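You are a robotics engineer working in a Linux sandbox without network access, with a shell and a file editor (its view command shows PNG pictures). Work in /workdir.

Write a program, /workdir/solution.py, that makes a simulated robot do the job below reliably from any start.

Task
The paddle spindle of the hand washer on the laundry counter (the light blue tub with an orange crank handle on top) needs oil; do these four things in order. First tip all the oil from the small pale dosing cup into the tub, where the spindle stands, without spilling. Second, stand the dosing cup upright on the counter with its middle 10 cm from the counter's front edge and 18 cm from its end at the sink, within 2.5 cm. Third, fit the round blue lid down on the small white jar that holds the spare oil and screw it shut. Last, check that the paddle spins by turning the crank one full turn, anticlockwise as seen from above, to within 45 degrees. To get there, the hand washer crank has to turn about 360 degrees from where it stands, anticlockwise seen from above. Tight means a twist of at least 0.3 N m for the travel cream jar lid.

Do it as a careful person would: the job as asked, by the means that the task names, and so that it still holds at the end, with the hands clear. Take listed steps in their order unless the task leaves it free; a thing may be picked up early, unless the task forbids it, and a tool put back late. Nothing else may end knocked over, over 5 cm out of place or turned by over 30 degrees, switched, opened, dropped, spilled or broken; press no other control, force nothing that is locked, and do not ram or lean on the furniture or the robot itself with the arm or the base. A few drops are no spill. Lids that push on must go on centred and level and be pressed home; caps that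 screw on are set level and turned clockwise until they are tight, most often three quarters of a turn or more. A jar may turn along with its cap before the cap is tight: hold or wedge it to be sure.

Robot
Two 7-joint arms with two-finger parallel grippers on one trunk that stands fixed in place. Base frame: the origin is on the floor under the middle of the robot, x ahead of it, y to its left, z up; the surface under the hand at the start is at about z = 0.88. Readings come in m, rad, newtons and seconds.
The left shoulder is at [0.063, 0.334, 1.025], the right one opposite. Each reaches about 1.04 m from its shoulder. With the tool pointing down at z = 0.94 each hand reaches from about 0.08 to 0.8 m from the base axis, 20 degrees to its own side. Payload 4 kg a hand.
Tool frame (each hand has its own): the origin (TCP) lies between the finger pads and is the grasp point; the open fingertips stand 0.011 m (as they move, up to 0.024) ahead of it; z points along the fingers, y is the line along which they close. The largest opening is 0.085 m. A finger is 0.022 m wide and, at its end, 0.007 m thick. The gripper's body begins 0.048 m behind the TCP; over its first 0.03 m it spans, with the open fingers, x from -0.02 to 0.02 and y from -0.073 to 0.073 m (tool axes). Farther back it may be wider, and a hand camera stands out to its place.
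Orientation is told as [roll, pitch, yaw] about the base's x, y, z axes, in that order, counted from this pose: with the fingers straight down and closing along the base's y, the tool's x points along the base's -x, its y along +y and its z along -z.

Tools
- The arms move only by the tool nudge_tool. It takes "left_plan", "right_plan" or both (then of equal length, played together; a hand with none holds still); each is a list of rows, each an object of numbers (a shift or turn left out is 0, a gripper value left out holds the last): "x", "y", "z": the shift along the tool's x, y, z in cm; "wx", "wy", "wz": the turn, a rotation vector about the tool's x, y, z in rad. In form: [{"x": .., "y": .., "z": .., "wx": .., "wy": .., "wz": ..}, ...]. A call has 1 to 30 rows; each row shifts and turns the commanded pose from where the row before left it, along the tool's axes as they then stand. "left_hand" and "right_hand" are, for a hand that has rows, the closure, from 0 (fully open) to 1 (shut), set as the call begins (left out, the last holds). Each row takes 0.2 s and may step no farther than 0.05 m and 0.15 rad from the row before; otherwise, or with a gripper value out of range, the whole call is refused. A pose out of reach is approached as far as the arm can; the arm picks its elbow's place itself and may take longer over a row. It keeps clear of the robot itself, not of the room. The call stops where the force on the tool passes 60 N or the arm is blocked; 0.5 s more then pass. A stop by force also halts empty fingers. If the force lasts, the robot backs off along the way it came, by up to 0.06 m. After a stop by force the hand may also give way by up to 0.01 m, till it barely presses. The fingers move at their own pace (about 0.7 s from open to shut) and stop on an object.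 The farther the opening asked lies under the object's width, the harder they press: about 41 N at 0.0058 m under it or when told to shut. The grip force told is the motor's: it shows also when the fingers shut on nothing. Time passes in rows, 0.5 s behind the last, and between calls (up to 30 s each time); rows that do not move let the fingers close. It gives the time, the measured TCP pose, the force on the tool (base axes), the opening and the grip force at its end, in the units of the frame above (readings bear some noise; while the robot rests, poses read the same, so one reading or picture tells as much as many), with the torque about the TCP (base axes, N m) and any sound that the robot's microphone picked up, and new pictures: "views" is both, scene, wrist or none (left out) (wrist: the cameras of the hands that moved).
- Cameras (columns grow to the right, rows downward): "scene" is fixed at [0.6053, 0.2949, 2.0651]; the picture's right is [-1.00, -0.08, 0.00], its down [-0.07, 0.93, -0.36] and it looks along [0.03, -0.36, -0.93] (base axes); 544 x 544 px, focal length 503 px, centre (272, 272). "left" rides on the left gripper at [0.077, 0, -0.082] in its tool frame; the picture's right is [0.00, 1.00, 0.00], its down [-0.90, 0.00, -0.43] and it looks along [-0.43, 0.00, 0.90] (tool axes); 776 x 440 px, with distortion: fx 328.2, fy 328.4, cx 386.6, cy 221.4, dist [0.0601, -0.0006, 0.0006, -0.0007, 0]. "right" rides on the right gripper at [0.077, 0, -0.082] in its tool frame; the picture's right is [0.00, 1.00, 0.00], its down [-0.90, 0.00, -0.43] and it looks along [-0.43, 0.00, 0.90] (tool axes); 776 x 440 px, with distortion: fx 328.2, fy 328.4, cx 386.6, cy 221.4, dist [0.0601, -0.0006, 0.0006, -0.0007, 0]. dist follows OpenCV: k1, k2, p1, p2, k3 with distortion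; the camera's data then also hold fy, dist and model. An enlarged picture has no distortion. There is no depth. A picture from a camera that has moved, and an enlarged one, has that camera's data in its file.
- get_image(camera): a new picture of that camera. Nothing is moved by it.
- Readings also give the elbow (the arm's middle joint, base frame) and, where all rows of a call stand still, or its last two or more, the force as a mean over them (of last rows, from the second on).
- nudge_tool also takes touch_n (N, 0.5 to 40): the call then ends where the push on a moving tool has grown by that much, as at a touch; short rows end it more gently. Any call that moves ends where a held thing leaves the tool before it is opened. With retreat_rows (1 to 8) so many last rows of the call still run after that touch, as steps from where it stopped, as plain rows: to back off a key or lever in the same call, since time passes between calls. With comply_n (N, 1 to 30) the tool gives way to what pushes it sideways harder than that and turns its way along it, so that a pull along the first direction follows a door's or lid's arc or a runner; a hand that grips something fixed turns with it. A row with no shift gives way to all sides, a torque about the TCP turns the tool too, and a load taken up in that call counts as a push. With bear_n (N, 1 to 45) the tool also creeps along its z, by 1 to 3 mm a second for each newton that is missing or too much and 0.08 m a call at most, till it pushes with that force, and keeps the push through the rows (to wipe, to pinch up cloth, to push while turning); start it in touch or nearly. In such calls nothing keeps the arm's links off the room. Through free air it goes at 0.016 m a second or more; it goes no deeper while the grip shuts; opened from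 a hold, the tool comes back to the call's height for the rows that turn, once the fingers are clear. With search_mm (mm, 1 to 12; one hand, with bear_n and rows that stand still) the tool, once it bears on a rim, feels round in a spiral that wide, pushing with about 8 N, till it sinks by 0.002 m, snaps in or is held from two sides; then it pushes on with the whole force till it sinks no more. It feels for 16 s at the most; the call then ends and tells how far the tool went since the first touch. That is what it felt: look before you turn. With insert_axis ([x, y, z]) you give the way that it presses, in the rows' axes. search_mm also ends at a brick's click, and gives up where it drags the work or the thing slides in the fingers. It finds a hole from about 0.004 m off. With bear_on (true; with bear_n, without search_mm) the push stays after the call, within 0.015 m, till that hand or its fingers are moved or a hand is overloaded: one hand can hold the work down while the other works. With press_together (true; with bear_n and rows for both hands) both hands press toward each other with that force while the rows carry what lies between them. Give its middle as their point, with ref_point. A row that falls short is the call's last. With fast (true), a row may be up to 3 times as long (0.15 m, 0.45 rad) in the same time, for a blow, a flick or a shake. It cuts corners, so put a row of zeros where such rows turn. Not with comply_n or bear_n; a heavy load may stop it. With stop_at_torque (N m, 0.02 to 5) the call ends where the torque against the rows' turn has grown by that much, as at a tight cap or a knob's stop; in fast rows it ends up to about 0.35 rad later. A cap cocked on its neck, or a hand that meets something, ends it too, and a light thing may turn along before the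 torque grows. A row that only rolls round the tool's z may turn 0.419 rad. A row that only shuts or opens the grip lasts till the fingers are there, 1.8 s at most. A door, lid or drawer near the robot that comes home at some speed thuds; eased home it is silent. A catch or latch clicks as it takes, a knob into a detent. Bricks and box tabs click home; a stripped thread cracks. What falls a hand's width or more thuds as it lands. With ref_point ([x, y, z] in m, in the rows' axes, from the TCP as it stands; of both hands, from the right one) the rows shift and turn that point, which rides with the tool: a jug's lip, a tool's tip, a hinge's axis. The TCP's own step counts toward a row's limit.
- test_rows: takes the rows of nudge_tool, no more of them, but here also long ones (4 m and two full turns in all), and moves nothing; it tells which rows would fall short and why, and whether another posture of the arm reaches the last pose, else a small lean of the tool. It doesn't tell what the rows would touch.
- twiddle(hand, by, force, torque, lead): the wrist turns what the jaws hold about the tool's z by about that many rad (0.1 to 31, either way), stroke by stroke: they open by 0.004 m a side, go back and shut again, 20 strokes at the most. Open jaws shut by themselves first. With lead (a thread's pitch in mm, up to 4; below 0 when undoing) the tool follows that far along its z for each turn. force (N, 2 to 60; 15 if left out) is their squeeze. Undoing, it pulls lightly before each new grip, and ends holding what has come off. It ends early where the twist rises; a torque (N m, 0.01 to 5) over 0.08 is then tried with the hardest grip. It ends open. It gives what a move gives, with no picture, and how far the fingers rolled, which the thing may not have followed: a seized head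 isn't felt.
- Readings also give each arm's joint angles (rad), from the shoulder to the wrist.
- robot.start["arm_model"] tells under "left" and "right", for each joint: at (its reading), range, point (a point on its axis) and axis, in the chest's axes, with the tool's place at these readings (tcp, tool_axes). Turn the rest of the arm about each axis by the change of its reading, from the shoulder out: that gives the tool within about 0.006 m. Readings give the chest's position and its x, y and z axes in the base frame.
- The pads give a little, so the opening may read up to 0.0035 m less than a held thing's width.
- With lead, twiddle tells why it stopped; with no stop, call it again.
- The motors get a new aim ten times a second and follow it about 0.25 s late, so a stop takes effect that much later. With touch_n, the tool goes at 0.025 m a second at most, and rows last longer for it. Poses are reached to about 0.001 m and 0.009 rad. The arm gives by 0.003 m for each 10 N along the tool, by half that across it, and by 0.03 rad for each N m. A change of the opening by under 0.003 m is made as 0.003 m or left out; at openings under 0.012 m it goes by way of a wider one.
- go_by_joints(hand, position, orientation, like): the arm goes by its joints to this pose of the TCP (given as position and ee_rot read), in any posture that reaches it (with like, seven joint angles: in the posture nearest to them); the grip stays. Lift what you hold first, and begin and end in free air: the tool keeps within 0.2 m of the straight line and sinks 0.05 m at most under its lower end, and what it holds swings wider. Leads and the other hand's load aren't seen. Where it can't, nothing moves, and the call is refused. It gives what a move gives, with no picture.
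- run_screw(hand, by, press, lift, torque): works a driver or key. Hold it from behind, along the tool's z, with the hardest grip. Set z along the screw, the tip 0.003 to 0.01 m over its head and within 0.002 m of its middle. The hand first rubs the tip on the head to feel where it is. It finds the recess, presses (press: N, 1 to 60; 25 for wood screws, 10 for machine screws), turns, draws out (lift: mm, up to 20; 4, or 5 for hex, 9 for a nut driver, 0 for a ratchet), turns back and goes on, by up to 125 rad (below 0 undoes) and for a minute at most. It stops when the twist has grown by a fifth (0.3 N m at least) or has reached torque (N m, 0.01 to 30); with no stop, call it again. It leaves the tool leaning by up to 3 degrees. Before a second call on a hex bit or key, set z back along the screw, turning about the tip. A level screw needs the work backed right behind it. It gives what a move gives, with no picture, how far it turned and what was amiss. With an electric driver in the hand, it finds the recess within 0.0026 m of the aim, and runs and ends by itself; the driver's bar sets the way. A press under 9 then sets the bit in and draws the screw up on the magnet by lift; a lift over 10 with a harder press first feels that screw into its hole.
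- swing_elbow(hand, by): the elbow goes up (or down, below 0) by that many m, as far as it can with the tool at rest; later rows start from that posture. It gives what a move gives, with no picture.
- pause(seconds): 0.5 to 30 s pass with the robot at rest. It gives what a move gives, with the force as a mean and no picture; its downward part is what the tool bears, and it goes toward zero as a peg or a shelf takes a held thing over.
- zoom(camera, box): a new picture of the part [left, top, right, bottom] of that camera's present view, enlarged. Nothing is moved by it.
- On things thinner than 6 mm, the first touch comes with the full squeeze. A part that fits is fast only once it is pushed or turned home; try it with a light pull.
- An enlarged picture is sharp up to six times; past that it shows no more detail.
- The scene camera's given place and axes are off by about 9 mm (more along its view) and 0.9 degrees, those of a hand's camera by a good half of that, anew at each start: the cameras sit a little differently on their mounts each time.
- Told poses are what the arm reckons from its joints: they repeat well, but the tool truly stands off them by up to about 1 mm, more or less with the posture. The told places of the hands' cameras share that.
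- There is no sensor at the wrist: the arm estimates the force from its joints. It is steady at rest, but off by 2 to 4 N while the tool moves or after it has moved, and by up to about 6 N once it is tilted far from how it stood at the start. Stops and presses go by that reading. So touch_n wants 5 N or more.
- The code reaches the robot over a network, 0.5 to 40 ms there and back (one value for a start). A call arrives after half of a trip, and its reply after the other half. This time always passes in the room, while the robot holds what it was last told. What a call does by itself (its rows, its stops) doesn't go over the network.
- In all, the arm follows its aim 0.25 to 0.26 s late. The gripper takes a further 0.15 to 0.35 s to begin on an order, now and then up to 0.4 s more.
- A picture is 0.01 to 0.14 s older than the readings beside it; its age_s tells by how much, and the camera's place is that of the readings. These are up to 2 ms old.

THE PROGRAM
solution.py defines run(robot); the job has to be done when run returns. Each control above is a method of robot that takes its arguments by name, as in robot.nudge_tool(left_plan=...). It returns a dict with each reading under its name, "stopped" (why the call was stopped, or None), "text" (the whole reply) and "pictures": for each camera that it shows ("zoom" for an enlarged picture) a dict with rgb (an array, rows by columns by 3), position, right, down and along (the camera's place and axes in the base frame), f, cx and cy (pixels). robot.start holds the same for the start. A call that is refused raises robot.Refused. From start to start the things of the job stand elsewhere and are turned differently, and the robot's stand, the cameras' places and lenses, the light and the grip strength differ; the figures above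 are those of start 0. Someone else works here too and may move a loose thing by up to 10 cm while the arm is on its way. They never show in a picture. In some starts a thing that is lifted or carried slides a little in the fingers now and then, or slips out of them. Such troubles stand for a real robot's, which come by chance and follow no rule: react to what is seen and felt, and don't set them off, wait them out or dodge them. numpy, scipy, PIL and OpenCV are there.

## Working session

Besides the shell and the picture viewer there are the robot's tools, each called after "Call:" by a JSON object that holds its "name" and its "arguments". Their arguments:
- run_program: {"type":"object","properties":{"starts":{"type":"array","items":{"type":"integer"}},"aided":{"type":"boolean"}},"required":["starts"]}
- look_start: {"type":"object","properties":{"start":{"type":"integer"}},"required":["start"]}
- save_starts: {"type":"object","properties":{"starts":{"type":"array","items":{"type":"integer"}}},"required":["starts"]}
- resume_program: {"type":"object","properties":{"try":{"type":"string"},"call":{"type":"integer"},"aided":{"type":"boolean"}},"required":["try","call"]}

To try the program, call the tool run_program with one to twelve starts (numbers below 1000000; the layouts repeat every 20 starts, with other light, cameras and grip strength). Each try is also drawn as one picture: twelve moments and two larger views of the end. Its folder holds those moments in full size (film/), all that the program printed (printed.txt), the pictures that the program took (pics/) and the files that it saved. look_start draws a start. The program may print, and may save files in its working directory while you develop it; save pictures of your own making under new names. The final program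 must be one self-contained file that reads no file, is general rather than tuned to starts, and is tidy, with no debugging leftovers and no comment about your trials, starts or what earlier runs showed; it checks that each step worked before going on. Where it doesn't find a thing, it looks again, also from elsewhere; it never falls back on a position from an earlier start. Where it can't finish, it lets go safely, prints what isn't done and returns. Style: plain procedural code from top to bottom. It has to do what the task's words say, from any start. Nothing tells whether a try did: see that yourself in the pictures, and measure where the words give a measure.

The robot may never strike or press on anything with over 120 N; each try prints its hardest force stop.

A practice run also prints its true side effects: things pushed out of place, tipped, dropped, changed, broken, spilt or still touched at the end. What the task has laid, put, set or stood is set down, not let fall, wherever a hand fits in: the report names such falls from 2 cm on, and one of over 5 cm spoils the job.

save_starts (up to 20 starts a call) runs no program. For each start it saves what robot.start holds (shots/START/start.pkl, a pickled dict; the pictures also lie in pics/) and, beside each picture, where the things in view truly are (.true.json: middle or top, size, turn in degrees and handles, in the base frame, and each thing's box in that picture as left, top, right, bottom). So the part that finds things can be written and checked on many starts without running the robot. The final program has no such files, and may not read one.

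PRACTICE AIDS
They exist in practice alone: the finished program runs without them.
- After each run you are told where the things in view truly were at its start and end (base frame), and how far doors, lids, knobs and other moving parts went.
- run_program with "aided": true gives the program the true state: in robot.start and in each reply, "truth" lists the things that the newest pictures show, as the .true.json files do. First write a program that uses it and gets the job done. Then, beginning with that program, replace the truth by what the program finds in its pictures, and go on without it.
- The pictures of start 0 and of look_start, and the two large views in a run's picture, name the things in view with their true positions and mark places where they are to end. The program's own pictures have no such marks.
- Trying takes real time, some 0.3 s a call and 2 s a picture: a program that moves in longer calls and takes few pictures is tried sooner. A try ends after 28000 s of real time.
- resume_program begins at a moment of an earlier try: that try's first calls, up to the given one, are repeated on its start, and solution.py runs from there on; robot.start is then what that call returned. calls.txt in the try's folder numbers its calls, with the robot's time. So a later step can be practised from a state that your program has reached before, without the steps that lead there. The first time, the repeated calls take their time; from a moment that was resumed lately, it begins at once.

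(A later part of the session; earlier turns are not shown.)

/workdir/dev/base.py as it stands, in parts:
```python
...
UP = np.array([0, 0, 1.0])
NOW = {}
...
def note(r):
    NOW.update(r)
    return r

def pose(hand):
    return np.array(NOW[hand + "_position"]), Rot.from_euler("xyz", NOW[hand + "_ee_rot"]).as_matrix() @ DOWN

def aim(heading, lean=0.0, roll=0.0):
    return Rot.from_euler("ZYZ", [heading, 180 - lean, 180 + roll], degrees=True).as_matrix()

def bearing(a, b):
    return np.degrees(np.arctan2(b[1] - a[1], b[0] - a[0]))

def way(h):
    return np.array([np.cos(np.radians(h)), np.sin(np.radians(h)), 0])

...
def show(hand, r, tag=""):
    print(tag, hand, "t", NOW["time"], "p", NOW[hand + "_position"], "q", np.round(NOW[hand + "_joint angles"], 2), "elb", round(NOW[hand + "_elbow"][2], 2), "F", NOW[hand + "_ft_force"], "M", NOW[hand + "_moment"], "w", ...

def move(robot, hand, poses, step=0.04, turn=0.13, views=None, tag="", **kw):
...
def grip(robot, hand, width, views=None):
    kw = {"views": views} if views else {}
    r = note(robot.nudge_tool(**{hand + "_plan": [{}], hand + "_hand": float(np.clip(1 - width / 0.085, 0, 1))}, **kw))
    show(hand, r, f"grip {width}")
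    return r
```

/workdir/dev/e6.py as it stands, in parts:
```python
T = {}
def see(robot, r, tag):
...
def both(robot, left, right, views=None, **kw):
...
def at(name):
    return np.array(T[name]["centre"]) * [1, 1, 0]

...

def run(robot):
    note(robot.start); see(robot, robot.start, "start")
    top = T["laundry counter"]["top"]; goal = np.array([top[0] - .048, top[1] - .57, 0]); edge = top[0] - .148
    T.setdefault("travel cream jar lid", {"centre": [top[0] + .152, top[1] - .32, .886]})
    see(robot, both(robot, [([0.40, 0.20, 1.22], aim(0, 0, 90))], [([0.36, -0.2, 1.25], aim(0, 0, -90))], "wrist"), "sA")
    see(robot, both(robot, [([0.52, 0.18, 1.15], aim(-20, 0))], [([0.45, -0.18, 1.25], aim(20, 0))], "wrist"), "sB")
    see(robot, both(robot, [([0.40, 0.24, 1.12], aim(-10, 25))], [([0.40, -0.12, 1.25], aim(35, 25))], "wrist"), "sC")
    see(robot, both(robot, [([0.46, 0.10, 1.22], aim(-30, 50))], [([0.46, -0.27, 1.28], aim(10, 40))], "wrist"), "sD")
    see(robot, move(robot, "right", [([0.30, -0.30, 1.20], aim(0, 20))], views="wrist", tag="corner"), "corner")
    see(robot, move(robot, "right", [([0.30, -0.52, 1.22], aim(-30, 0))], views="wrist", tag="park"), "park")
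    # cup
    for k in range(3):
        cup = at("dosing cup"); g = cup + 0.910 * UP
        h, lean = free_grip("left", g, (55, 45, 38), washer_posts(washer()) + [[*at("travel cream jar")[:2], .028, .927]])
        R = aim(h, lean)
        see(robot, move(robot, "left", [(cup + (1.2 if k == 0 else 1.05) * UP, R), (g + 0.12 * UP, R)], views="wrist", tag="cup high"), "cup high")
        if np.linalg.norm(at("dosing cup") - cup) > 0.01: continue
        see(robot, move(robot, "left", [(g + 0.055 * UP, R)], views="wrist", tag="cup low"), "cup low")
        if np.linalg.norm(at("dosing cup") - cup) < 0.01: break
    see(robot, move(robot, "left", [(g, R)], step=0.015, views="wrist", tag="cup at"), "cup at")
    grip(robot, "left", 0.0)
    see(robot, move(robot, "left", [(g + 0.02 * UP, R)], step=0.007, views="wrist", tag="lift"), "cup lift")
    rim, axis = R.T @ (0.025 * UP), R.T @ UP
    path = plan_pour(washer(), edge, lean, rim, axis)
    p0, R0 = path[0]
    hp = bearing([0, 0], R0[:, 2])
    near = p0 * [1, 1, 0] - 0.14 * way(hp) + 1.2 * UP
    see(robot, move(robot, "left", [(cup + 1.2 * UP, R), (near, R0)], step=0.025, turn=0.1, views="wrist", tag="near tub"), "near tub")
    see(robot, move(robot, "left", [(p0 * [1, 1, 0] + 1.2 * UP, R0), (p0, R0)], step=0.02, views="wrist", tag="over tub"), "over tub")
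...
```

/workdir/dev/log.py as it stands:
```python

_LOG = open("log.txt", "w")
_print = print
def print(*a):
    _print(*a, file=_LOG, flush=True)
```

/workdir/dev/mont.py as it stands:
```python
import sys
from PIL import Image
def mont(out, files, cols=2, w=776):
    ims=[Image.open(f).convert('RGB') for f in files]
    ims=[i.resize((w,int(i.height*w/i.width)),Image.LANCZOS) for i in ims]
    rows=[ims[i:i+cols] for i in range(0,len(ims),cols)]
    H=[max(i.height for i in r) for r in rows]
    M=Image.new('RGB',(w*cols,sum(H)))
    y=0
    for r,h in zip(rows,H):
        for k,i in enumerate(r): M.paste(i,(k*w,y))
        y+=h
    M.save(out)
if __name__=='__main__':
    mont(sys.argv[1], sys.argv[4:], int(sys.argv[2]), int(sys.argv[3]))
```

```bash
cd /workdir; for s in 9 15; do echo == $s; grep -v "MOVED\|^both\|^pin\|^cup" runs/010_start$s/log.txt | sed -e 's/q \[[^]]*\]//; s/M \[[^]]*\]//; s/elb [0-9.]*//; s/err .*deg//' | cut -c1-130; done;  cd dev; python data.py /tmp/m.png 3 520  "010_start9:pull:left:5" "010_start9:freed:right" "010_start9:end:right" "010_start15:pull:left:5"  "010_start15:freed:right"  "010_start15:end:right"
```

```text
== 9
press right t 11.5 p [0.4433, 0.0439, 0.9081]   F [-0.8, -1.6, 7.7]  w 0.0 20.4 
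press right t 12.3 p [0.4432, 0.0437, 0.9078]   F [-1.5, -3.1, 12.8]  w 0.0 21.2 
press right t 13.0 p [0.4432, 0.0438, 0.9076]   F [-2.4, -5.1, 19.1]  w 0.0 20.8 
press right t 13.8 p [0.4432, 0.0438, 0.9075]   F [-3.4, -5.8, 23.0]  w 0.0 20.8 
press right t 14.5 p [0.4432, 0.0439, 0.9074]   F [-4.5, -6.9, 28.8]  w 0.0 21.4 
press right t 15.2 p [0.4431, 0.0439, 0.9073]   F [-6.0, -8.9, 34.9]  w 0.0 21.1 
grip 0.0 left t 26.1 p [0.5011, 0.0677, 0.9101]   F [-0.1, -0.2, 2.7]  w 0.0516 34.7 
pull  left t 27.2 p [0.5063, 0.0694, 0.9139]   F [-1.6, -1.9, 0.3]  w 0.0516 34.4 
     right F [-5.7, -9.6, 35.3] [0.432, 0.083, 0.883] 0.894 4
pull  left t 28.3 p [0.5112, 0.0695, 0.9177]   F [-4.9, -0.9, 1.2]  w 0.0516 32.9 
     right F [-4.6, -8.2, 34.6] [0.434, 0.082, 0.884] 0.899 4
pull  left t 29.5 p [0.5146, 0.07, 0.9212]   F [-5.9, -3.7, -0.5]  w 0.0516 33.7 
     right F [-2.0, -5.1, 33.2] [0.437, 0.081, 0.884] 0.902 5
pull  left t 30.6 p [0.5188, 0.0709, 0.9241]   F [-10.0, -5.3, -3.1]  w 0.0516 34.3 
     right F [2.8, -0.8, 30.1] [0.44, 0.08, 0.885] 0.906 5
pull  left t 32.0 p [0.5232, 0.0723, 0.9278]   F [-14.9, -7.1, -6.0]  w 0.0516 33.9 
     right F [7.4, 2.0, 27.8] [0.445, 0.08, 0.885] 0.909 5
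pull  left t 33.3 p [0.5285, 0.0725, 0.9315]   F [-18.2, -7.6, -10.9]  w 0.0516 34.3 
     right F [12.5, 4.3, 25.1] [0.45, 0.08, 0.885] 0.913 5
pull  left t 34.7 p [0.5342, 0.0739, 0.9347]   F [-20.7, -8.4, -13.4]  w 0.0516 34.7 
     right F [16.4, 6.0, 24.5] [0.455, 0.081, 0.886] 0.916 4
pull  left t 36.0 p [0.5425, 0.078, 0.9433]   F [-19.3, -8.9, -12.6]  w 0.0516 33.4 
     right F [13.8, 5.5, 24.9] [0.463, 0.084, 0.888] 0.925 4
pull  left t 37.0 p [0.5441, 0.077, 0.9449]   F [-19.9, -8.8, -13.3]  w 0.0516 33.9 
     right F [16.4, 6.3, 24.7] [0.465, 0.083, 0.888] 0.927 4
unpin  right t 38.1 p [0.4217, 0.0012, 0.9423]   F [0.2, -1.2, -0.3]  w 0.0 21.0 
up  left t 40.0 p [0.5585, 0.0856, 1.0752]   F [0.3, -0.6, 1.3]  w 0.0516 34.8 
{'name': 'blue sock', 'centre': [0.535, 0.084, 0.981], 'corners': [[0.489, 0.091, 1.0], [0.565, 0.034, 0.949], [0.58, 0.082, 0.969
== 15
press right t 12.0 p [0.4557, 0.1122, 0.9077]   F [2.5, -1.4, 3.7]  w 0.0 22.3 
press right t 12.7 p [0.4557, 0.1123, 0.9074]   F [1.6, -2.3, 8.4]  w 0.0 22.7 
press right t 13.5 p [0.4558, 0.1125, 0.9073]   F [0.8, -5.6, 13.7]  w 0.0 22.4 
press right t 14.2 p [0.4558, 0.1126, 0.9072]   F [-0.5, -5.6, 17.7]  w 0.0 21.7 
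press right t 14.9 p [0.4558, 0.1125, 0.907]   F [-1.7, -7.0, 22.3]  w 0.0 21.9 
press right t 15.6 p [0.4561, 0.113, 0.9068]   F [-3.5, -7.9, 26.7]  w 0.0 22.9 
press right t 16.3 p [0.4563, 0.1132, 0.9068]   F [-3.9, -8.3, 29.6]  w 0.0 22.1 
press right t 17.1 p [0.4566, 0.1135, 0.9067]   F [-5.9, -9.2, 33.9]  w 0.0 22.4 
grip 0.0 left t 28.8 p [0.4987, 0.1617, 0.9095]   F [-2.2, -2.2, 2.4]  w 0.0536 27.8 
pull  left t 29.9 p [0.5034, 0.1653, 0.9132]   F [-2.1, -2.7, -0.1]  w 0.0536 28.1 
     right F [-5.0, -7.9, 33.1] [0.433, 0.136, 0.883] 0.891 4
pull  left t 31.0 p [0.5041, 0.1682, 0.9185]   F [-3.1, -4.7, -2.3]  w 0.0536 28.2 
     right F [-3.6, -6.4, 31.9] [0.434, 0.136, 0.883] 0.896 4
pull  left t 32.3 p [0.508, 0.1714, 0.9207]   F [-6.1, -7.9, -3.0]  w 0.0532 27.8 
     right F [-0.3, -3.0, 30.8] [0.438, 0.136, 0.884] 0.899 5
pull  left t 33.5 p [0.5105, 0.1751, 0.9245]   F [-8.0, -10.5, -6.4]  w 0.0528 27.5 
     right F [1.8, -0.3, 30.0] [0.441, 0.136, 0.885] 0.904 10
pull  left t 34.8 p [0.5142, 0.1783, 0.9285]   F [-11.1, -12.2, -9.7]  w 0.0528 27.3 
     right F [4.0, 2.5, 27.9] [0.446, 0.137, 0.885] 0.908 11
pull  left t 36.1 p [0.5175, 0.1815, 0.9318]   F [-13.8, -13.6, -11.8]  w 0.0528 27.0 
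     right F [8.2, 6.7, 27.5] [0.45, 0.138, 0.886] 0.912 12
pull  left t 37.5 p [0.524, 0.1874, 0.9384]   F [-12.7, -14.9, -12.5]  w 0.0525 26.3 
     right F [10.4, 9.8, 25.5] [0.454, 0.138, 0.887] 0.915 11
pull  left t 38.4 p [0.5247, 0.1883, 0.9405]   F [-15.2, -17.5, -15.9]  w 0.0525 26.2 
     right F [11.5, 11.2, 24.9] [0.455, 0.138, 0.887] 0.917 11
pull  left t 39.7 p [0.5303, 0.1945, 0.9468]   F [-15.3, -15.7, -14.3]  w 0.0525 26.8 
     right F [10.4, 9.6, 26.3] [0.462, 0.14, 0.889] 0.923 11
unpin  right t 40.7 p [0.4327, 0.0706, 0.9358]   F [2.7, -2.0, 0.1]  w 0.0 22.1 
up  left t 42.2 p [0.5411, 0.2043, 1.0745]   F [-1.1, -3.1, 0.0]  w 0.0522 27.0 
{'name': 'blue sock', 'centre': [0.515, 0.181, 0.979], 'corners': [[0.472, 0.186, 0.999], [0.486, 0.155, 0.906], [0.559, 0.17, 0.9
```

View /tmp/m.png

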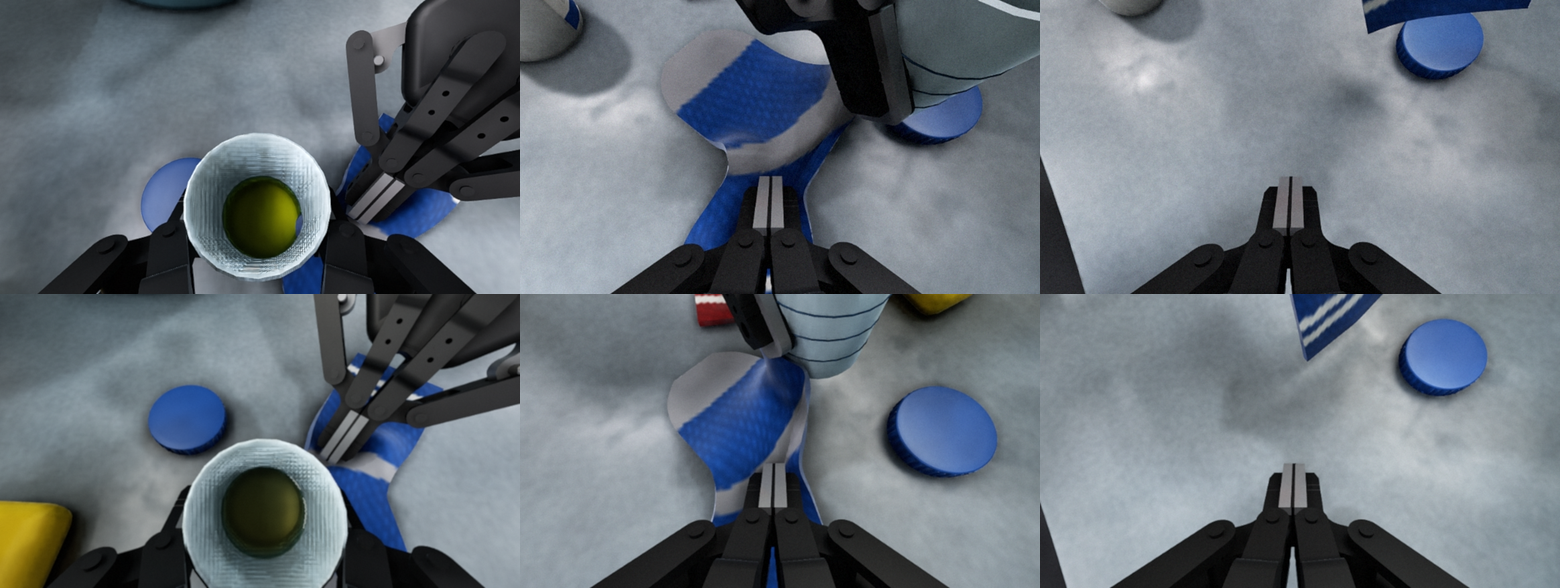

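```bash
cd /workdir; python - <<'E'
s=open('dev/e6.py').read()
s=s[:s.index('def run(robot):')]+'''
def run(robot):
    note(robot.start); see(robot, robot.start, "start")
    both(robot, [([0.40, 0.20, 1.22], aim(0, 0, 90)), ([0.45, 0.25, 1.15], aim(-40, 20))], [([0.36, -0.2, 1.25], aim(0, 0, -90)), ([0.38, -0.12, 1.15], aim(40, 25))])
    cup = at("dosing cup"); g = cup + 0.918 * UP
    def peek(R, target, tag, dist=0.13):
        along = R @ [-0.43, 0, 0.9]
        look = target - dist * along - R @ [0.077, 0, -0.082]
        move(robot, "right", [(look, R)], tag=tag)
        see(robot, robot.zoom(camera="right", box=[238, 125, 538, 295]), tag)
    peek(aim(45, 75), cup + 0.905 * UP, "before", 0.19)
    R = aim(-25, 50)
    move(robot, "left", [(g + 0.12 * UP, R), (g, R)], tag="cup at")
    grip(robot, "left", 0.0)
    g = g + 0.2 * UP
    see(robot, move(robot, "left", [(g, R)], step=0.02, views="wrist"), "lifted")
    peek(aim(45, 85), g - 0.035 * UP, "side", 0.19)
    peek(aim(30, 118), g - 0.035 * UP, "below", 0.19)
    see(robot, move(robot, "left", [(g, aim(-75, 50))], step=0.02, turn=0.06, views="wrist"), "turned")
    see(robot, robot.zoom(camera="right", box=[238, 125, 538, 295]), "below2")
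'''
open('dev/e8.py','w').write(s)
E
cat dev/base.py dev/log.py dev/plan.py dev/e8.py > solution.py
```

```text
(no output)
```

Call:
{"name": "run_program", "arguments": {"starts": [9,15], "aided": true}}

```text
start 9: the program ran to its end; ended at 27 s after 12 calls; force stops 0; side effects: sock blue was pushed out of place; dose cup is still touched; picture: runs/011_start9/film.png
truly, at the start (base frame, m): dosing cup middle [0.502, 0.068, 0.911], turned -159.0 degrees; hand washer middle [0.636, -0.259, 0.98], turned 92.0 degrees; laundry counter top [0.428, 0.38, 0.88], turned -90.0 degrees; travel cream jar middle [0.392, 0.233, 0.903], turned 114.0 degrees; hand washer crank middle [0.663, -0.258, 1.028], turned to -0.0 degrees (shut 0.0, open 360.0); blue sock middle [0.429, 0.084, 0.883], its own corners [[0.479, 0.158, 0.883], [0.42, 0.182, 0.883], [0.352, 0.019, 0.883], [0.409, -0.028, 0.883]], 100% lying open; scouring sponge middle [0.4, -0.32, 0.896]; travel cream jar lid middle [0.58, 0.06, 0.886], turned 90.0 degrees; red sock middle [0.536, 0.304, 0.883], its own corners [[0.557, 0.392, 0.883], [0.494, 0.394, 0.883], [0.486, 0.214, 0.883], [0.555, 0.189, 0.883]], 100% lying open
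truly, at the end (base frame, m): dosing cup middle [0.5, 0.066, 1.111], turned 151.0 degrees; hand washer middle [0.636, -0.259, 0.98], turned 92.0 degrees; laundry counter top [0.428, 0.38, 0.88], turned -90.0 degrees; travel cream jar middle [0.392, 0.233, 0.903], turned 114.0 degrees; hand washer crank middle [0.663, -0.258, 1.028], turned to -0.0 degrees (shut 0.0, open 360.0); blue sock middle [0.495, 0.094, 1.019], its own corners [[0.532, 0.068, 1.017], [0.51, 0.099, 0.967], [0.477, 0.102, 0.956], [0.51, 0.042, 0.985]], 21% lying open; travel cream jar lid middle [0.58, 0.06, 0.886], turned 90.0 degrees; laundry soap bar middle [0.66, 0.17, 0.893], turned 90.0 degrees; scouring sponge middle [0.4, -0.32, 0.896]; red sock middle [0.536, 0.304, 0.883], its own corners [[0.557, 0.392, 0.883], [0.494, 0.394, 0.883], [0.486, 0.214, 0.883], [0.555, 0.189, 0.883]], 100% lying open; scrubbing brush middle [0.78, 0.167, 0.922], turned 95.0 degrees; mould remover spray middle [0.83, 0.0, 1.015], turned -180.0 degrees
truly, parts that move: hand washer crank turns from 0 (shut) to 360 (open) degrees: -0 at the start, -0 to -0 on the way, -0 at the end; top middle laundry counter drawer slides from 0 (shut) to 380 (open) mm: 0 at the start, 0 to 0 on the way, 0 at the end

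start 15: the program ran to its end; ended at 26 s after 12 calls; force stops 0; side effects: sock blue was pushed out of place; dose cup is still touched; picture: runs/011_start15/film.png
truly, at the start (base frame, m): dosing cup middle [0.499, 0.162, 0.909], turned -49.0 degrees; hand washer middle [0.665, -0.163, 0.98], turned 166.0 degrees; laundry counter top [0.428, 0.43, 0.88], turned -90.0 degrees; travel cream jar middle [0.304, 0.348, 0.903], turned -17.0 degrees; hand washer crank middle [0.672, -0.137, 1.028], turned to 0.0 degrees (shut 0.0, open 360.0); scouring sponge middle [0.4, -0.27, 0.896]; blue sock middle [0.428, 0.135, 0.883], its own corners [[0.477, 0.21, 0.883], [0.419, 0.234, 0.883], [0.35, 0.068, 0.883], [0.407, 0.021, 0.883]], 100% lying open
truly, at the end (base frame, m): dosing cup middle [0.498, 0.164, 1.109], turned -97.0 degrees; hand washer middle [0.665, -0.163, 0.98], turned 166.0 degrees; travel cream jar middle [0.304, 0.348, 0.903], turned -17.0 degrees; hand washer crank middle [0.672, -0.137, 1.028], turned to 0.0 degrees (shut 0.0, open 360.0); blue sock middle [0.484, 0.181, 1.014], its own corners [[0.525, 0.172, 1.058], [0.514, 0.181, 0.997], [0.473, 0.2, 0.93], [0.483, 0.128, 0.942]], 19% lying open; travel cream jar lid middle [0.58, 0.11, 0.886], turned 90.0 degrees; laundry soap bar middle [0.66, 0.22, 0.893], turned 90.0 degrees; red sock middle [0.536, 0.354, 0.883], its own corners [[0.557, 0.442, 0.883], [0.494, 0.444, 0.883], [0.486, 0.265, 0.883], [0.555, 0.239, 0.883]], 100% lying open; scrubbing brush middle [0.78, 0.217, 0.922], turned 95.0 degrees; mould remover spray middle [0.83, 0.05, 1.015], turned -180.0 degrees; scouring sponge middle [0.4, -0.27, 0.896]
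truly, parts that move: hand washer crank turns from 0 (shut) to 360 (open) degrees: 0 at the start, 0 to 0 on the way, 0 at the end; top middle laundry counter drawer slides from 0 (shut) to 380 (open) mm: 0 at the start, 0 to 0 on the way, 0 at the end
```

```bash
cd /workdir; python dev/mont.py /tmp/m.png 2 700 $(paste -d' ' <(ls runs/011_start9/pics/*zoom*.png) <(ls runs/011_start15/pics/*zoom*.png)); ls runs/011_start9/pics
```

```text
000_left.json
000_left.png
000_right.json
000_right.png
000_scene.json
000_scene.png
005_zoom.json
005_zoom.png
009_left.json
009_left.png
011_zoom.json
011_zoom.png
013_zoom.json
013_zoom.png
014_left.json
014_left.png
016_zoom.json
016_zoom.png
```

View /tmp/m.png

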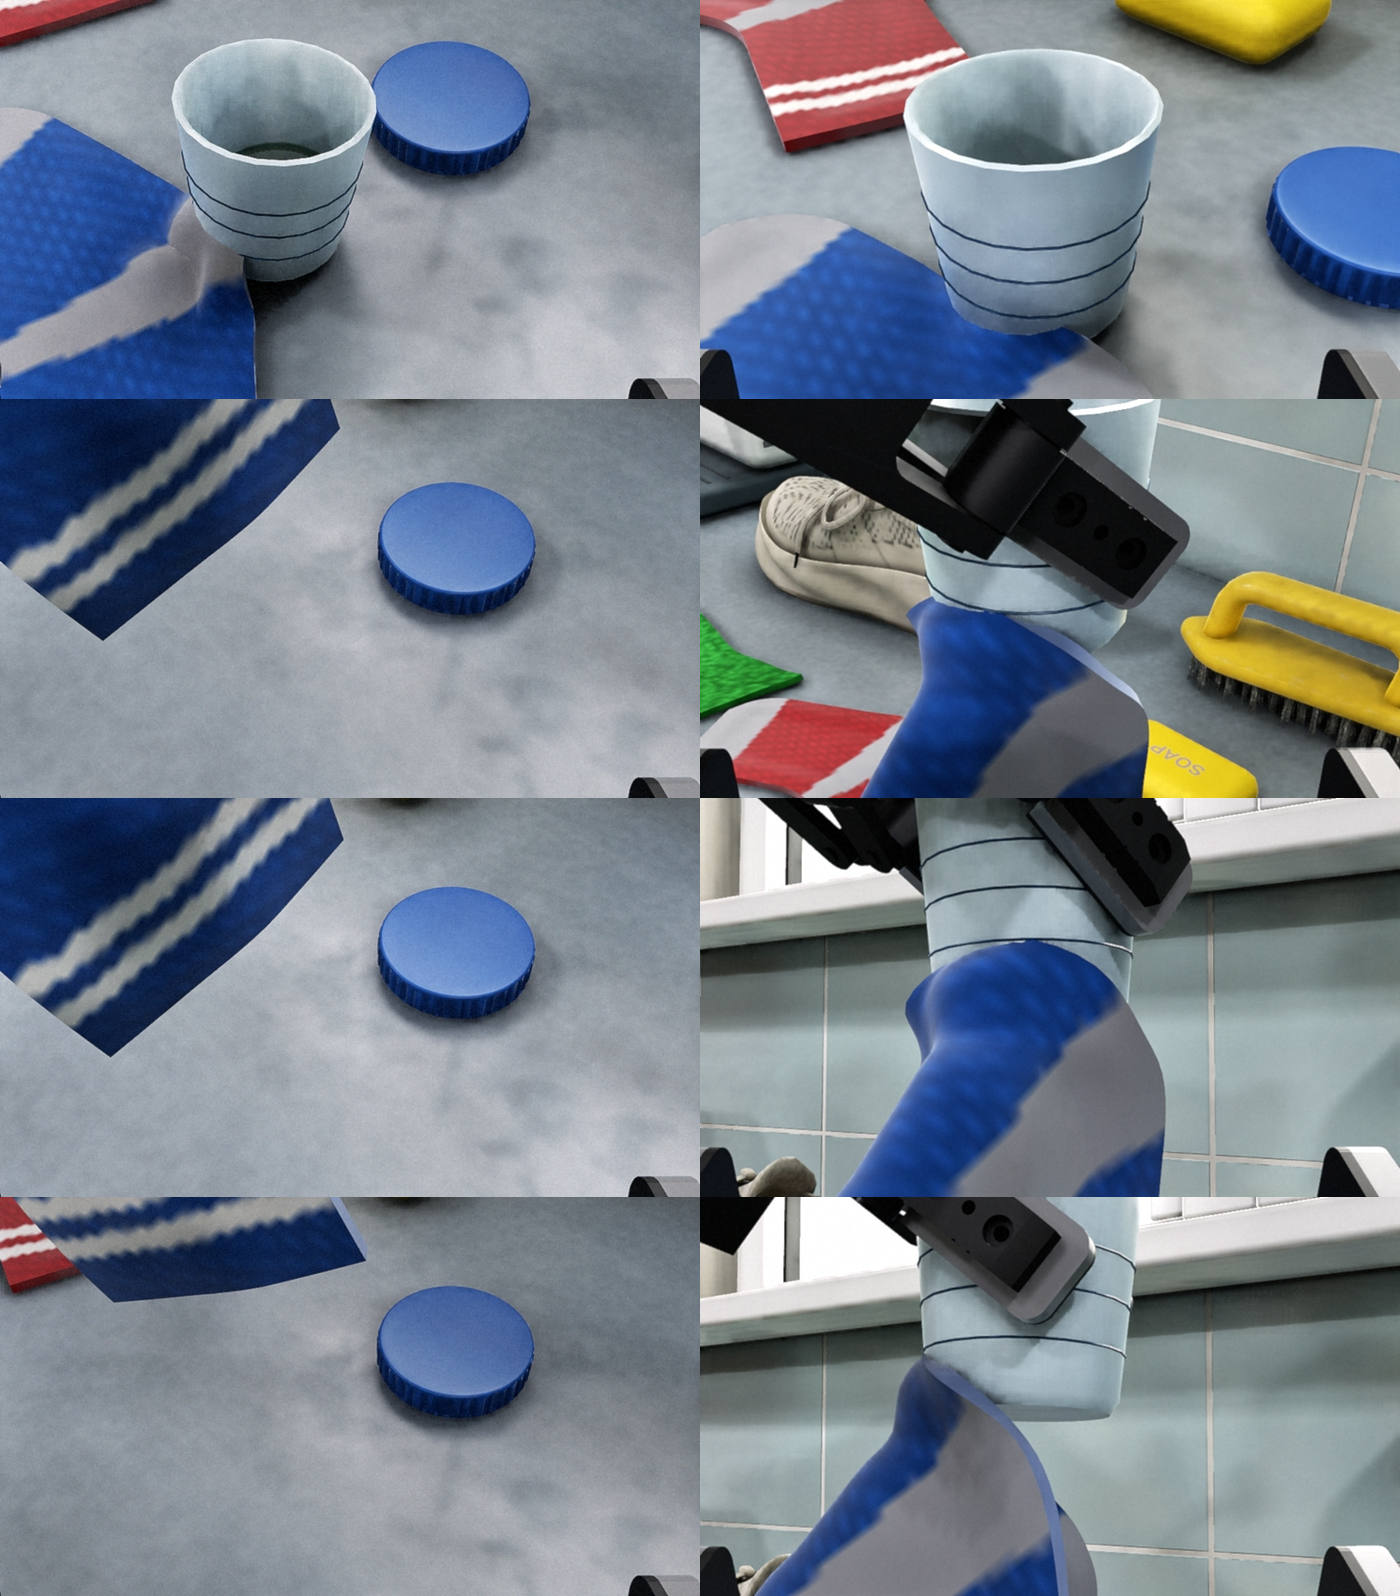

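```bash
cd /workdir; python - <<'E'
s=open('dev/e6.py').read()
s=s[:s.index('def run(robot):')]+'''
def run(robot):
    note(robot.start); see(robot, robot.start, "start")
    both(robot, [([0.40, 0.20, 1.22], aim(0, 0, 90)), ([0.45, 0.25, 1.15], aim(-40, 20))], [([0.36, -0.2, 1.25], aim(0, 0, -90)), ([0.38, -0.12, 1.15], aim(20, 25))])
    cup = at("dosing cup"); sock = at("blue sock")
    h = bearing(sock, cup)
    g = cup + 0.921 * UP + 0.004 * way(h); R = aim(h, 0)
    Rr = aim(h + 15, 50); pin = cup - 0.05 * way(h) + 0.893 * UP; tip = pin - 0.022 * Rr[:, 2]
    move(robot, "left", [(g + 0.1 * UP, R), (g, R)], step=0.02, tag="cup at")
    grip(robot, "left", 0.0)
    see(robot, move(robot, "right", [(tip + 0.1 * UP - 0.08 * way(h + 15), Rr), (tip + 0.02 * UP - 0.03 * way(h + 15), Rr), (tip + 0.01 * UP, Rr)], views="wrist", tag="pin low", right_hand=0.55), "pin low")
    move(robot, "right", [(tip - 0.015 * UP, Rr)], step=0.002, touch_n=8, tag="pin")
    p, _ = pose("right")
    s = Rr.T @ (-0.4 * UP)
    r = note(robot.nudge_tool(right_plan=[dict(x=s[0], y=s[1], z=s[2])])); show("right", r, "press")
    see(robot, grip(robot, "right", 0.0, views="wrist"), "pinched")
    for k in range(1, 8):
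        r = move(robot, "right", [(p + 0.01 * k * UP + min(k, 3) * 0.003 * way(h), Rr)], step=0.004, tag="pull", views="wrist")
        see(robot, r, "pull")
        print("     left F", NOW["left_ft_force"], T["blue sock"]["centre"], T["blue sock"]["top_z"], T["dosing cup"]["tilt"])
    see(robot, move(robot, "right", [(p + 0.07 * UP - 0.025 * way(h), Rr), (p + 0.005 * UP - 0.015 * way(h), Rr)], step=0.005, views="wrist", tag="back"), "back")
    grip(robot, "right", 0.04)
    see(robot, move(robot, "right", [(p + 0.05 * UP - 0.07 * way(h), Rr)], views="wrist", tag="unpin"), "unpin")
    see(robot, move(robot, "left", [(pose("left")[0] + 0.06 * UP, R)], step=0.01, views="wrist", tag="up"), "up")
    see(robot, robot.get_image(camera="right"), "end")
    print(T["blue sock"])
'''
open('dev/e9.py','w').write(s)
E
cat dev/base.py dev/log.py dev/plan.py dev/e9.py > solution.py; cat > dev/lg.sh <<'E'
#!/bin/bash
# lg.sh run [grep -v pattern]
grep -v "${2:-MOVED}" /workdir/runs/$1/log.txt | sed -e 's/q \[[^]]*\]//; s/M \[[^]]*\]//; s/elb [0-9.]*//; s/  */ /g' | cut -c1-${3:-150}
E
chmod +x dev/lg.sh
```

```text
(no output)
```

Call:
{"name": "run_program", "arguments": {"starts": [9,15], "aided": true}}

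```text
start 9: the program ran to its end; ended at 39 s after 19 calls; force stops 0; side effects: dose cup tipped; sock blue was pushed out of place; dose cup is still touched; something was spilt; picture: runs/012_start9/film.png
truly, at the start (base frame, m): dosing cup middle [0.502, 0.068, 0.911], turned -159.0 degrees; hand washer middle [0.636, -0.259, 0.98], turned 92.0 degrees; laundry counter top [0.428, 0.38, 0.88], turned -90.0 degrees; travel cream jar middle [0.392, 0.233, 0.903], turned 114.0 degrees; hand washer crank middle [0.663, -0.258, 1.028], turned to -0.0 degrees (shut 0.0, open 360.0); blue sock middle [0.429, 0.084, 0.883], its own corners [[0.479, 0.158, 0.883], [0.42, 0.182, 0.883], [0.352, 0.019, 0.883], [0.409, -0.028, 0.883]], 100% lying open; scouring sponge middle [0.4, -0.32, 0.896]; travel cream jar lid middle [0.58, 0.06, 0.886], turned 90.0 degrees; red sock middle [0.536, 0.304, 0.883], its own corners [[0.557, 0.392, 0.883], [0.494, 0.394, 0.883], [0.486, 0.214, 0.883], [0.555, 0.189, 0.883]], 100% lying open
truly, at the end (base frame, m): dosing cup middle [0.485, 0.072, 0.99], turned -132.0 degrees; hand washer middle [0.636, -0.259, 0.98], turned 92.0 degrees; laundry counter top [0.428, 0.38, 0.88], turned -90.0 degrees; travel cream jar middle [0.392, 0.233, 0.903], turned 114.0 degrees; hand washer crank middle [0.663, -0.258, 1.028], turned to -0.0 degrees (shut 0.0, open 360.0); blue sock middle [0.446, 0.07, 0.911], its own corners [[0.487, 0.119, 0.912], [0.437, 0.122, 0.883], [0.39, 0.03, 0.883], [0.45, -0.012, 0.888]], 51% lying open; travel cream jar lid middle [0.58, 0.06, 0.886], turned 90.0 degrees; laundry soap bar middle [0.66, 0.17, 0.893], turned 90.0 degrees; red sock middle [0.536, 0.304, 0.883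], its own corners [[0.557, 0.392, 0.883], [0.494, 0.394, 0.883], [0.486, 0.214, 0.883], [0.555, 0.189, 0.883]], 100% lying open; scrubbing brush middle [0.78, 0.167, 0.922], turned 95.0 degrees; mould remover spray middle [0.83, 0.0, 1.015], turned -180.0 degrees; scouring sponge middle [0.4, -0.32, 0.896]
truly, parts that move: hand washer crank turns from 0 (shut) to 360 (open) degrees: -0 at the start, -0 to -0 on the way, -0 at the end; top middle laundry counter drawer slides from 0 (shut) to 380 (open) mm: 0 at the start, 0 to 0 on the way, 0 at the end

start 15: the program ran to its end; ended at 37 s after 19 calls; force stops 0; side effects: dose cup tipped; sock blue was pushed out of place; dose cup is still touched; picture: runs/012_start15/film.png
truly, at the start (base frame, m): dosing cup middle [0.499, 0.162, 0.909], turned -49.0 degrees; hand washer middle [0.665, -0.163, 0.98], turned 166.0 degrees; laundry counter top [0.428, 0.43, 0.88], turned -90.0 degrees; travel cream jar middle [0.304, 0.348, 0.903], turned -17.0 degrees; hand washer crank middle [0.672, -0.137, 1.028], turned to 0.0 degrees (shut 0.0, open 360.0); scouring sponge middle [0.4, -0.27, 0.896]; blue sock middle [0.428, 0.135, 0.883], its own corners [[0.477, 0.21, 0.883], [0.419, 0.234, 0.883], [0.35, 0.068, 0.883], [0.407, 0.021, 0.883]], 100% lying open
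truly, at the end (base frame, m): dosing cup middle [0.481, 0.157, 0.984], turned -59.0 degrees; hand washer middle [0.665, -0.163, 0.98], turned 166.0 degrees; laundry counter top [0.428, 0.43, 0.88], turned -90.0 degrees; travel cream jar middle [0.304, 0.348, 0.903], turned -17.0 degrees; hand washer crank middle [0.672, -0.137, 1.028], turned to 0.0 degrees (shut 0.0, open 360.0); blue sock middle [0.434, 0.135, 0.919], its own corners [[0.43, 0.19, 0.965], [0.418, 0.192, 0.906], [0.378, 0.105, 0.883], [0.421, 0.045, 0.883]], 48% lying open; travel cream jar lid middle [0.58, 0.11, 0.886], turned 90.0 degrees; laundry soap bar middle [0.66, 0.22, 0.893], turned 90.0 degrees; red sock middle [0.536, 0.354, 0.883], its own corners [[0.557, 0.442, 0.883], [0.494, 0.444, 0.883], [0.486, 0.265, 0.883], [0.555, 0.239, 0.883]], 100% lying open; scrubbing brush middle [0.78, 0.217, 0.922], turned 95.0 degrees; mould remover spray middle [0.83, 0.05, 1.015], turned -180.0 degrees; scouring sponge middle [0.4, -0.27, 0.896]; canvas shoe middle [0.7, 0.53, 0.943], turned 98.0 degrees
truly, parts that move: hand washer crank turns from 0 (shut) to 360 (open) degrees: 0 at the start, 0 to 0 on the way, 0 at the end; top middle laundry counter drawer slides from 0 (shut) to 380 (open) mm: 0 at the start, 0 to 0 on the way, 0 at the end
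```

```bash
cd /workdir; for s in 9 15; do dev/lg.sh 012_start$s "MOVED\|^both"; done; cd dev; python data.py /tmp/m.png 4 400 012_start{9,15}:{"pinched:right","pull:right:3","pull:right:6","end:right"}
```

```text
cup at err 1.1mm 0.2deg left t 9.6 p [0.5052, 0.0671, 0.9202] F [1.1, 0.9, 2.2] w 0.0852 0.0 
grip 0.0 left t 11.5 p [0.5052, 0.0671, 0.9203] F [1.1, 1.1, 2.2] w 0.0559 32.3 
pin low err 1.9mm 0.1deg right t 14.7 p [0.4363, 0.0774, 0.9153] F [-0.4, -0.8, 1.9] w 0.0379 0.1 
pin err 13.9mm 0.1deg right t 17.0 p [0.4357, 0.0774, 0.906] F [1.2, 0.6, 4.2] w 0.0379 0.4 stopped in row 9 (right hand): the force on the tool chang
press right t 17.8 p [0.4357, 0.0775, 0.9055] F [-0.5, -1.0, 9.3] w 0.0379 0.4 
grip 0.0 right t 20.3 p [0.4366, 0.0776, 0.9062] F [0.2, 0.1, 10.9] w 0.0041 34.6 
pull err 5.4mm 0.6deg right t 21.5 p [0.4388, 0.0758, 0.9107] F [0.0, 0.2, 1.0] w 0.0041 34.2 
 left F [1.4, 0.4, -0.1] [0.429, 0.083, 0.886] 0.91 8
pull err 1.4mm 0.4deg right t 22.9 p [0.4417, 0.0764, 0.9246] F [1.9, -1.4, -4.6] w 0.0041 35.2 
 left F [-0.2, -1.5, 5.9] [0.43, 0.082, 0.891] 0.923 9
pull err 1.7mm 0.3deg right t 24.0 p [0.4432, 0.0759, 0.937] F [-2.5, -0.7, -4.6] w 0.0041 34.7 
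 left F [2.8, -0.7, 6.1] [0.43, 0.081, 0.898] 0.935 20
pull err 0.8mm 0.4deg right t 25.2 p [0.4439, 0.0755, 0.9455] F [-2.6, -1.1, -5.3] w 0.0041 35.1 
 left F [3.4, 0.0, 7.0] [0.43, 0.081, 0.903] 0.943 29
pull err 1.3mm 0.3deg right t 26.4 p [0.4433, 0.0757, 0.9565] F [-4.1, -1.4, -5.8] w 0.0041 35.2 
 left F [4.8, 0.6, 6.2] [0.429, 0.081, 0.911] 0.954 40
pull err 1.4mm 0.4deg right t 27.5 p [0.4439, 0.0758, 0.9648] F [-5.3, -0.5, -4.5] w 0.0041 34.9 
 left F [6.8, -0.1, 5.2] [0.429, 0.081, 0.918] 0.962 48
pull err 3.1mm 0.5deg right t 28.7 p [0.4452, 0.0764, 0.9789] F [-5.6, -1.2, -3.3] w 0.0041 34.9 
 left F [5.0, 0.5, 3.6] [0.432, 0.08, 0.93] 0.976 67
back err 4.9mm 0.6deg right t 33.5 p [0.4246, 0.0779, 0.9131] F [1.8, -2.9, 6.9] w 0.0041 34.5 
grip 0.04 right t 35.7 p [0.4249, 0.0778, 0.9138] F [1.2, -1.7, 1.7] w 0.0401 0.1 
unpin err 2.9mm 0.8deg right t 37.4 p [0.3669, 0.0927, 0.9531] F [1.4, -1.6, 1.4] w 0.0401 0.0 
up err 0.7mm 0.2deg left t 39.1 p [0.5049, 0.0675, 0.9808] F [-0.6, 0.2, 1.7] w 0.0564 28.7 
{'name': 'blue sock', 'centre': [0.446, 0.07, 0.911], 'corners': [[0.39, 0.03, 0.883], [0.45, -0.012, 0.888], [0.488, 0.124, 0.905], [0.467, 0.135, 0.
cup at err 2.6mm 0.5deg left t 8.9 p [0.504, 0.1652, 0.9195] F [-0.6, -1.3, 1.9] w 0.0851 0.1 
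grip 0.0 left t 10.8 p [0.5038, 0.1645, 0.9202] F [-0.1, -1.3, 0.3] w 0.0549 28.6 
pin low err 1.3mm 0.4deg right t 14.2 p [0.4388, 0.1343, 0.9159] F [2.9, 0.2, -1.2] w 0.0385 0.1 
pin err 13.8mm 0.5deg right t 16.9 p [0.4384, 0.1348, 0.9059] F [4.7, -0.3, -1.0] w 0.0385 0.2 stopped in row 11 (right hand): the force on the tool c
press right t 17.7 p [0.4383, 0.1346, 0.9054] F [4.8, 0.1, 3.0] w 0.0385 0.5 
grip 0.0 right t 19.0 p [0.4385, 0.1345, 0.9061] F [4.8, -1.4, 5.6] w 0.0038 29.7 
pull err 5.2mm 0.3deg right t 20.1 p [0.4406, 0.1354, 0.9108] F [4.1, -1.1, -2.1] w 0.0038 29.5 
 left F [0.1, -1.2, 0.1] [0.43, 0.135, 0.885] 0.897 3
pull err 1.4mm 0.4deg right t 21.5 p [0.4446, 0.1367, 0.9246] F [3.4, -2.6, -3.5] w 0.0038 30.1 
 left F [-0.5, -0.7, 1.5] [0.432, 0.136, 0.889] 0.911 3
pull err 0.7mm 0.2deg right t 22.6 p [0.4464, 0.1375, 0.9361] F [2.8, -3.7, -5.1] w 0.0038 29.6 
 left F [0.6, -0.4, 2.8] [0.433, 0.138, 0.895] 0.922 12
pull err 0.4mm 0.1deg right t 23.8 p [0.4466, 0.1378, 0.9457] F [2.4, -2.5, -5.1] w 0.0038 30.2 
 left F [1.4, -0.2, 4.3] [0.434, 0.138, 0.9] 0.932 20
pull err 1.0mm 0.1deg right t 24.9 p [0.4467, 0.1388, 0.9564] F [-0.2, -3.8, -7.7] w 0.0038 29.6 
 left F [1.8, 0.3, 5.1] [0.435, 0.137, 0.906] 0.943 28
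pull err 0.4mm 0.1deg right t 26.1 p [0.4466, 0.1381, 0.9656] F [0.4, -3.9, -4.3] w 0.0038 29.4 
 left F [2.6, 0.1, 4.0] [0.436, 0.136, 0.913] 0.952 39
pull err 1.5mm 0.1deg right t 27.2 p [0.4471, 0.1381, 0.9774] F [-0.3, -1.9, -3.1] w 0.0038 29.6 
 left F [2.7, 0.3, 2.5] [0.439, 0.137, 0.924] 0.964 54
back err 2.2mm 0.7deg right t 32.0 p [0.4254, 0.1294, 0.9128] F [4.7, -1.7, 3.1] w 0.0038 29.8 
grip 0.04 right t 33.8 p [0.4254, 0.1297, 0.9127] F [3.6, -0.1, 0.2] w 0.0395 0.1 
unpin err 2.0mm 0.6deg right t 34.7 p [0.3728, 0.1095, 0.954] F [1.7, -2.8, 0.1] w 0.0395 0.1 
up err 0.6mm 0.1deg left t 36.5 p [0.5035, 0.1645, 0.9806] F [-0.6, -1.0, -1.1] w 0.0542 27.7 
{'name': 'blue sock', 'centre': [0.434, 0.135, 0.919], 'corners': [[0.378, 0.105, 0.883], [0.421, 0.045, 0.883], [0.461, 0.167, 0.91], [0.412, 0.207, 
```

View /tmp/m.png

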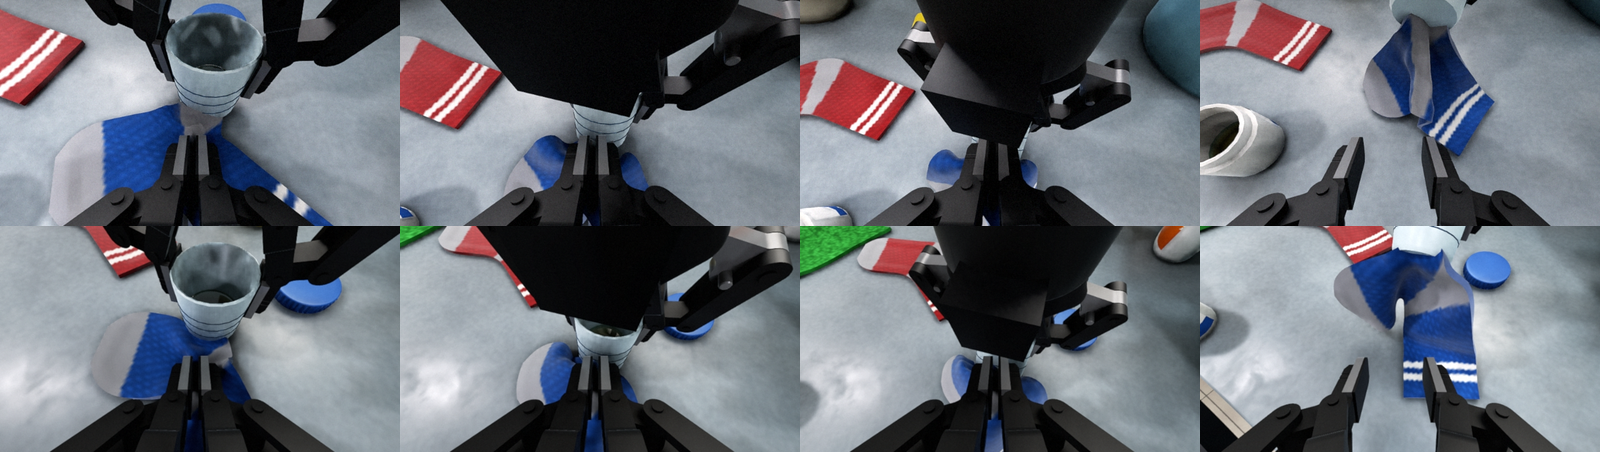

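```bash
cd /workdir; python - <<'E'
s=open('dev/e9.py').read()
s=s.replace("g = cup + 0.921 * UP + 0.004 * way(h); R = aim(h, 0)","g = cup + 0.911 * UP + 0.002 * way(h); R = aim(h, -25)")
s=s.replace('''    grip(robot, "left", 0.0)
''','''    grip(robot, "left", 0.0)
    s = R.T @ (-0.4 * UP)
    r = note(robot.nudge_tool(left_plan=[dict(x=s[0], y=s[1], z=s[2])])); show("left", r, "press")
''')
s=s.replace("Rr = aim(h + 15, 50); pin = cup - 0.05 * way(h)","Rr = aim(h, 50); pin = cup - 0.06 * way(h)").replace("way(h + 15)","way(h)")
s=s.replace("for k in range(1, 8):","for k in range(2, 12):").replace("min(k, 3) * 0.003 * way(h)","[0, .01, .02, .022, .021, .021, .028, .034, .036, .036, .036, .036][k] * way(h)")
s=s.replace("[(p + 0.07 * UP - 0.025 * way(h), Rr), (p + 0.005 * UP - 0.015 * way(h), Rr)]","[(p + 0.11 * UP - 0.035 * way(h), Rr), (p + 0.005 * UP - 0.015 * way(h), Rr)]")
open('dev/e9.py','w').write(s)
E
cat dev/base.py dev/log.py dev/plan.py dev/e9.py > solution.py
```

```text
(no output)
```

Call:
{"name": "run_program", "arguments": {"starts": [9,15], "aided": true}}

```text
start 9: the program ran to its end; ended at 51 s after 24 calls; force stops 0; side effects: dose cup tipped; spilled 16 ml or g; sock blue was pushed out of place; dose cup is still touched; something was spilt; picture: runs/013_start9/film.png
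truly, at the start (base frame, m): dosing cup middle [0.502, 0.068, 0.911], turned -159.0 degrees; hand washer middle [0.636, -0.259, 0.98], turned 92.0 degrees; laundry counter top [0.428, 0.38, 0.88], turned -90.0 degrees; travel cream jar middle [0.392, 0.233, 0.903], turned 114.0 degrees; hand washer crank middle [0.663, -0.258, 1.028], turned to -0.0 degrees (shut 0.0, open 360.0); blue sock middle [0.429, 0.084, 0.883], its own corners [[0.479, 0.158, 0.883], [0.42, 0.182, 0.883], [0.352, 0.019, 0.883], [0.409, -0.028, 0.883]], 100% lying open; scouring sponge middle [0.4, -0.32, 0.896]; travel cream jar lid middle [0.58, 0.06, 0.886], turned 90.0 degrees; red sock middle [0.536, 0.304, 0.883], its own corners [[0.557, 0.392, 0.883], [0.494, 0.394, 0.883], [0.486, 0.214, 0.883], [0.555, 0.189, 0.883]], 100% lying open
truly, at the end (base frame, m): dosing cup middle [0.493, 0.069, 0.989], turned -99.0 degrees; hand washer middle [0.636, -0.259, 0.98], turned 92.0 degrees; laundry counter top [0.428, 0.38, 0.88], turned -90.0 degrees; travel cream jar middle [0.392, 0.233, 0.903], turned 114.0 degrees; hand washer crank middle [0.663, -0.258, 1.028], turned to -0.0 degrees (shut 0.0, open 360.0); blue sock middle [0.427, 0.091, 0.911], its own corners [[0.451, 0.113, 0.901], [0.394, 0.129, 0.887], [0.371, 0.081, 0.883], [0.423, 0.086, 0.883]], 38% lying open; travel cream jar lid middle [0.58, 0.06, 0.886], turned 90.0 degrees; laundry soap bar middle [0.66, 0.17, 0.893], turned 90.0 degrees; red sock middle [0.536, 0.304, 0.883], its own corners [[0.557, 0.392, 0.883], [0.494, 0.394, 0.883], [0.486, 0.214, 0.883], [0.555, 0.189, 0.883]], 100% lying open; scrubbing brush middle [0.78, 0.167, 0.922], turned 95.0 degrees; mould remover spray middle [0.83, 0.0, 1.015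], turned -180.0 degrees; scouring sponge middle [0.4, -0.32, 0.896]
truly, parts that move: hand washer crank turns from 0 (shut) to 360 (open) degrees: -0 at the start, -0 to -0 on the way, -0 at the end; top middle laundry counter drawer slides from 0 (shut) to 380 (open) mm: 0 at the start, 0 to 0 on the way, 0 at the end

start 15: the program ran to its end; ended at 46 s after 24 calls; force stops 0; side effects: dose cup tipped; spilled 16 ml or g; sock blue was pushed out of place; dose cup is still touched; something was spilt; picture: runs/013_start15/film.png
truly, at the start (base frame, m): dosing cup middle [0.499, 0.162, 0.909], turned -49.0 degrees; hand washer middle [0.665, -0.163, 0.98], turned 166.0 degrees; laundry counter top [0.428, 0.43, 0.88], turned -90.0 degrees; travel cream jar middle [0.304, 0.348, 0.903], turned -17.0 degrees; hand washer crank middle [0.672, -0.137, 1.028], turned to 0.0 degrees (shut 0.0, open 360.0); scouring sponge middle [0.4, -0.27, 0.896]; blue sock middle [0.428, 0.135, 0.883], its own corners [[0.477, 0.21, 0.883], [0.419, 0.234, 0.883], [0.35, 0.068, 0.883], [0.407, 0.021, 0.883]], 100% lying open
truly, at the end (base frame, m): dosing cup middle [0.481, 0.157, 0.978], turned -58.0 degrees; hand washer middle [0.665, -0.163, 0.98], turned 166.0 degrees; laundry counter top [0.428, 0.43, 0.88], turned -90.0 degrees; travel cream jar middle [0.304, 0.348, 0.903], turned -17.0 degrees; hand washer crank middle [0.672, -0.137, 1.028], turned to 0.0 degrees (shut 0.0, open 360.0); blue sock middle [0.43, 0.126, 0.922], its own corners [[0.441, 0.19, 0.951], [0.449, 0.189, 0.89], [0.365, 0.072, 0.883], [0.415, 0.104, 0.884]], 41% lying open; travel cream jar lid middle [0.58, 0.11, 0.886], turned 90.0 degrees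; laundry soap bar middle [0.66, 0.22, 0.893], turned 90.0 degrees; red sock middle [0.536, 0.354, 0.883], its own corners [[0.557, 0.442, 0.883], [0.494, 0.444, 0.883], [0.486, 0.265, 0.883], [0.555, 0.239, 0.883]], 100% lying open; scrubbing brush middle [0.78, 0.217, 0.922], turned 95.0 degrees; mould remover spray middle [0.83, 0.05, 1.015], turned -180.0 degrees; scouring sponge middle [0.4, -0.27, 0.896]; canvas shoe middle [0.7, 0.53, 0.943], turned 98.0 degrees
truly, parts that move: hand washer crank turns from 0 (shut) to 360 (open) degrees: 0 at the start, 0 to 0 on the way, 0 at the end; top middle laundry counter drawer slides from 0 (shut) to 380 (open) mm: 0 at the start, 0 to 0 on the way, 0 at the end
```

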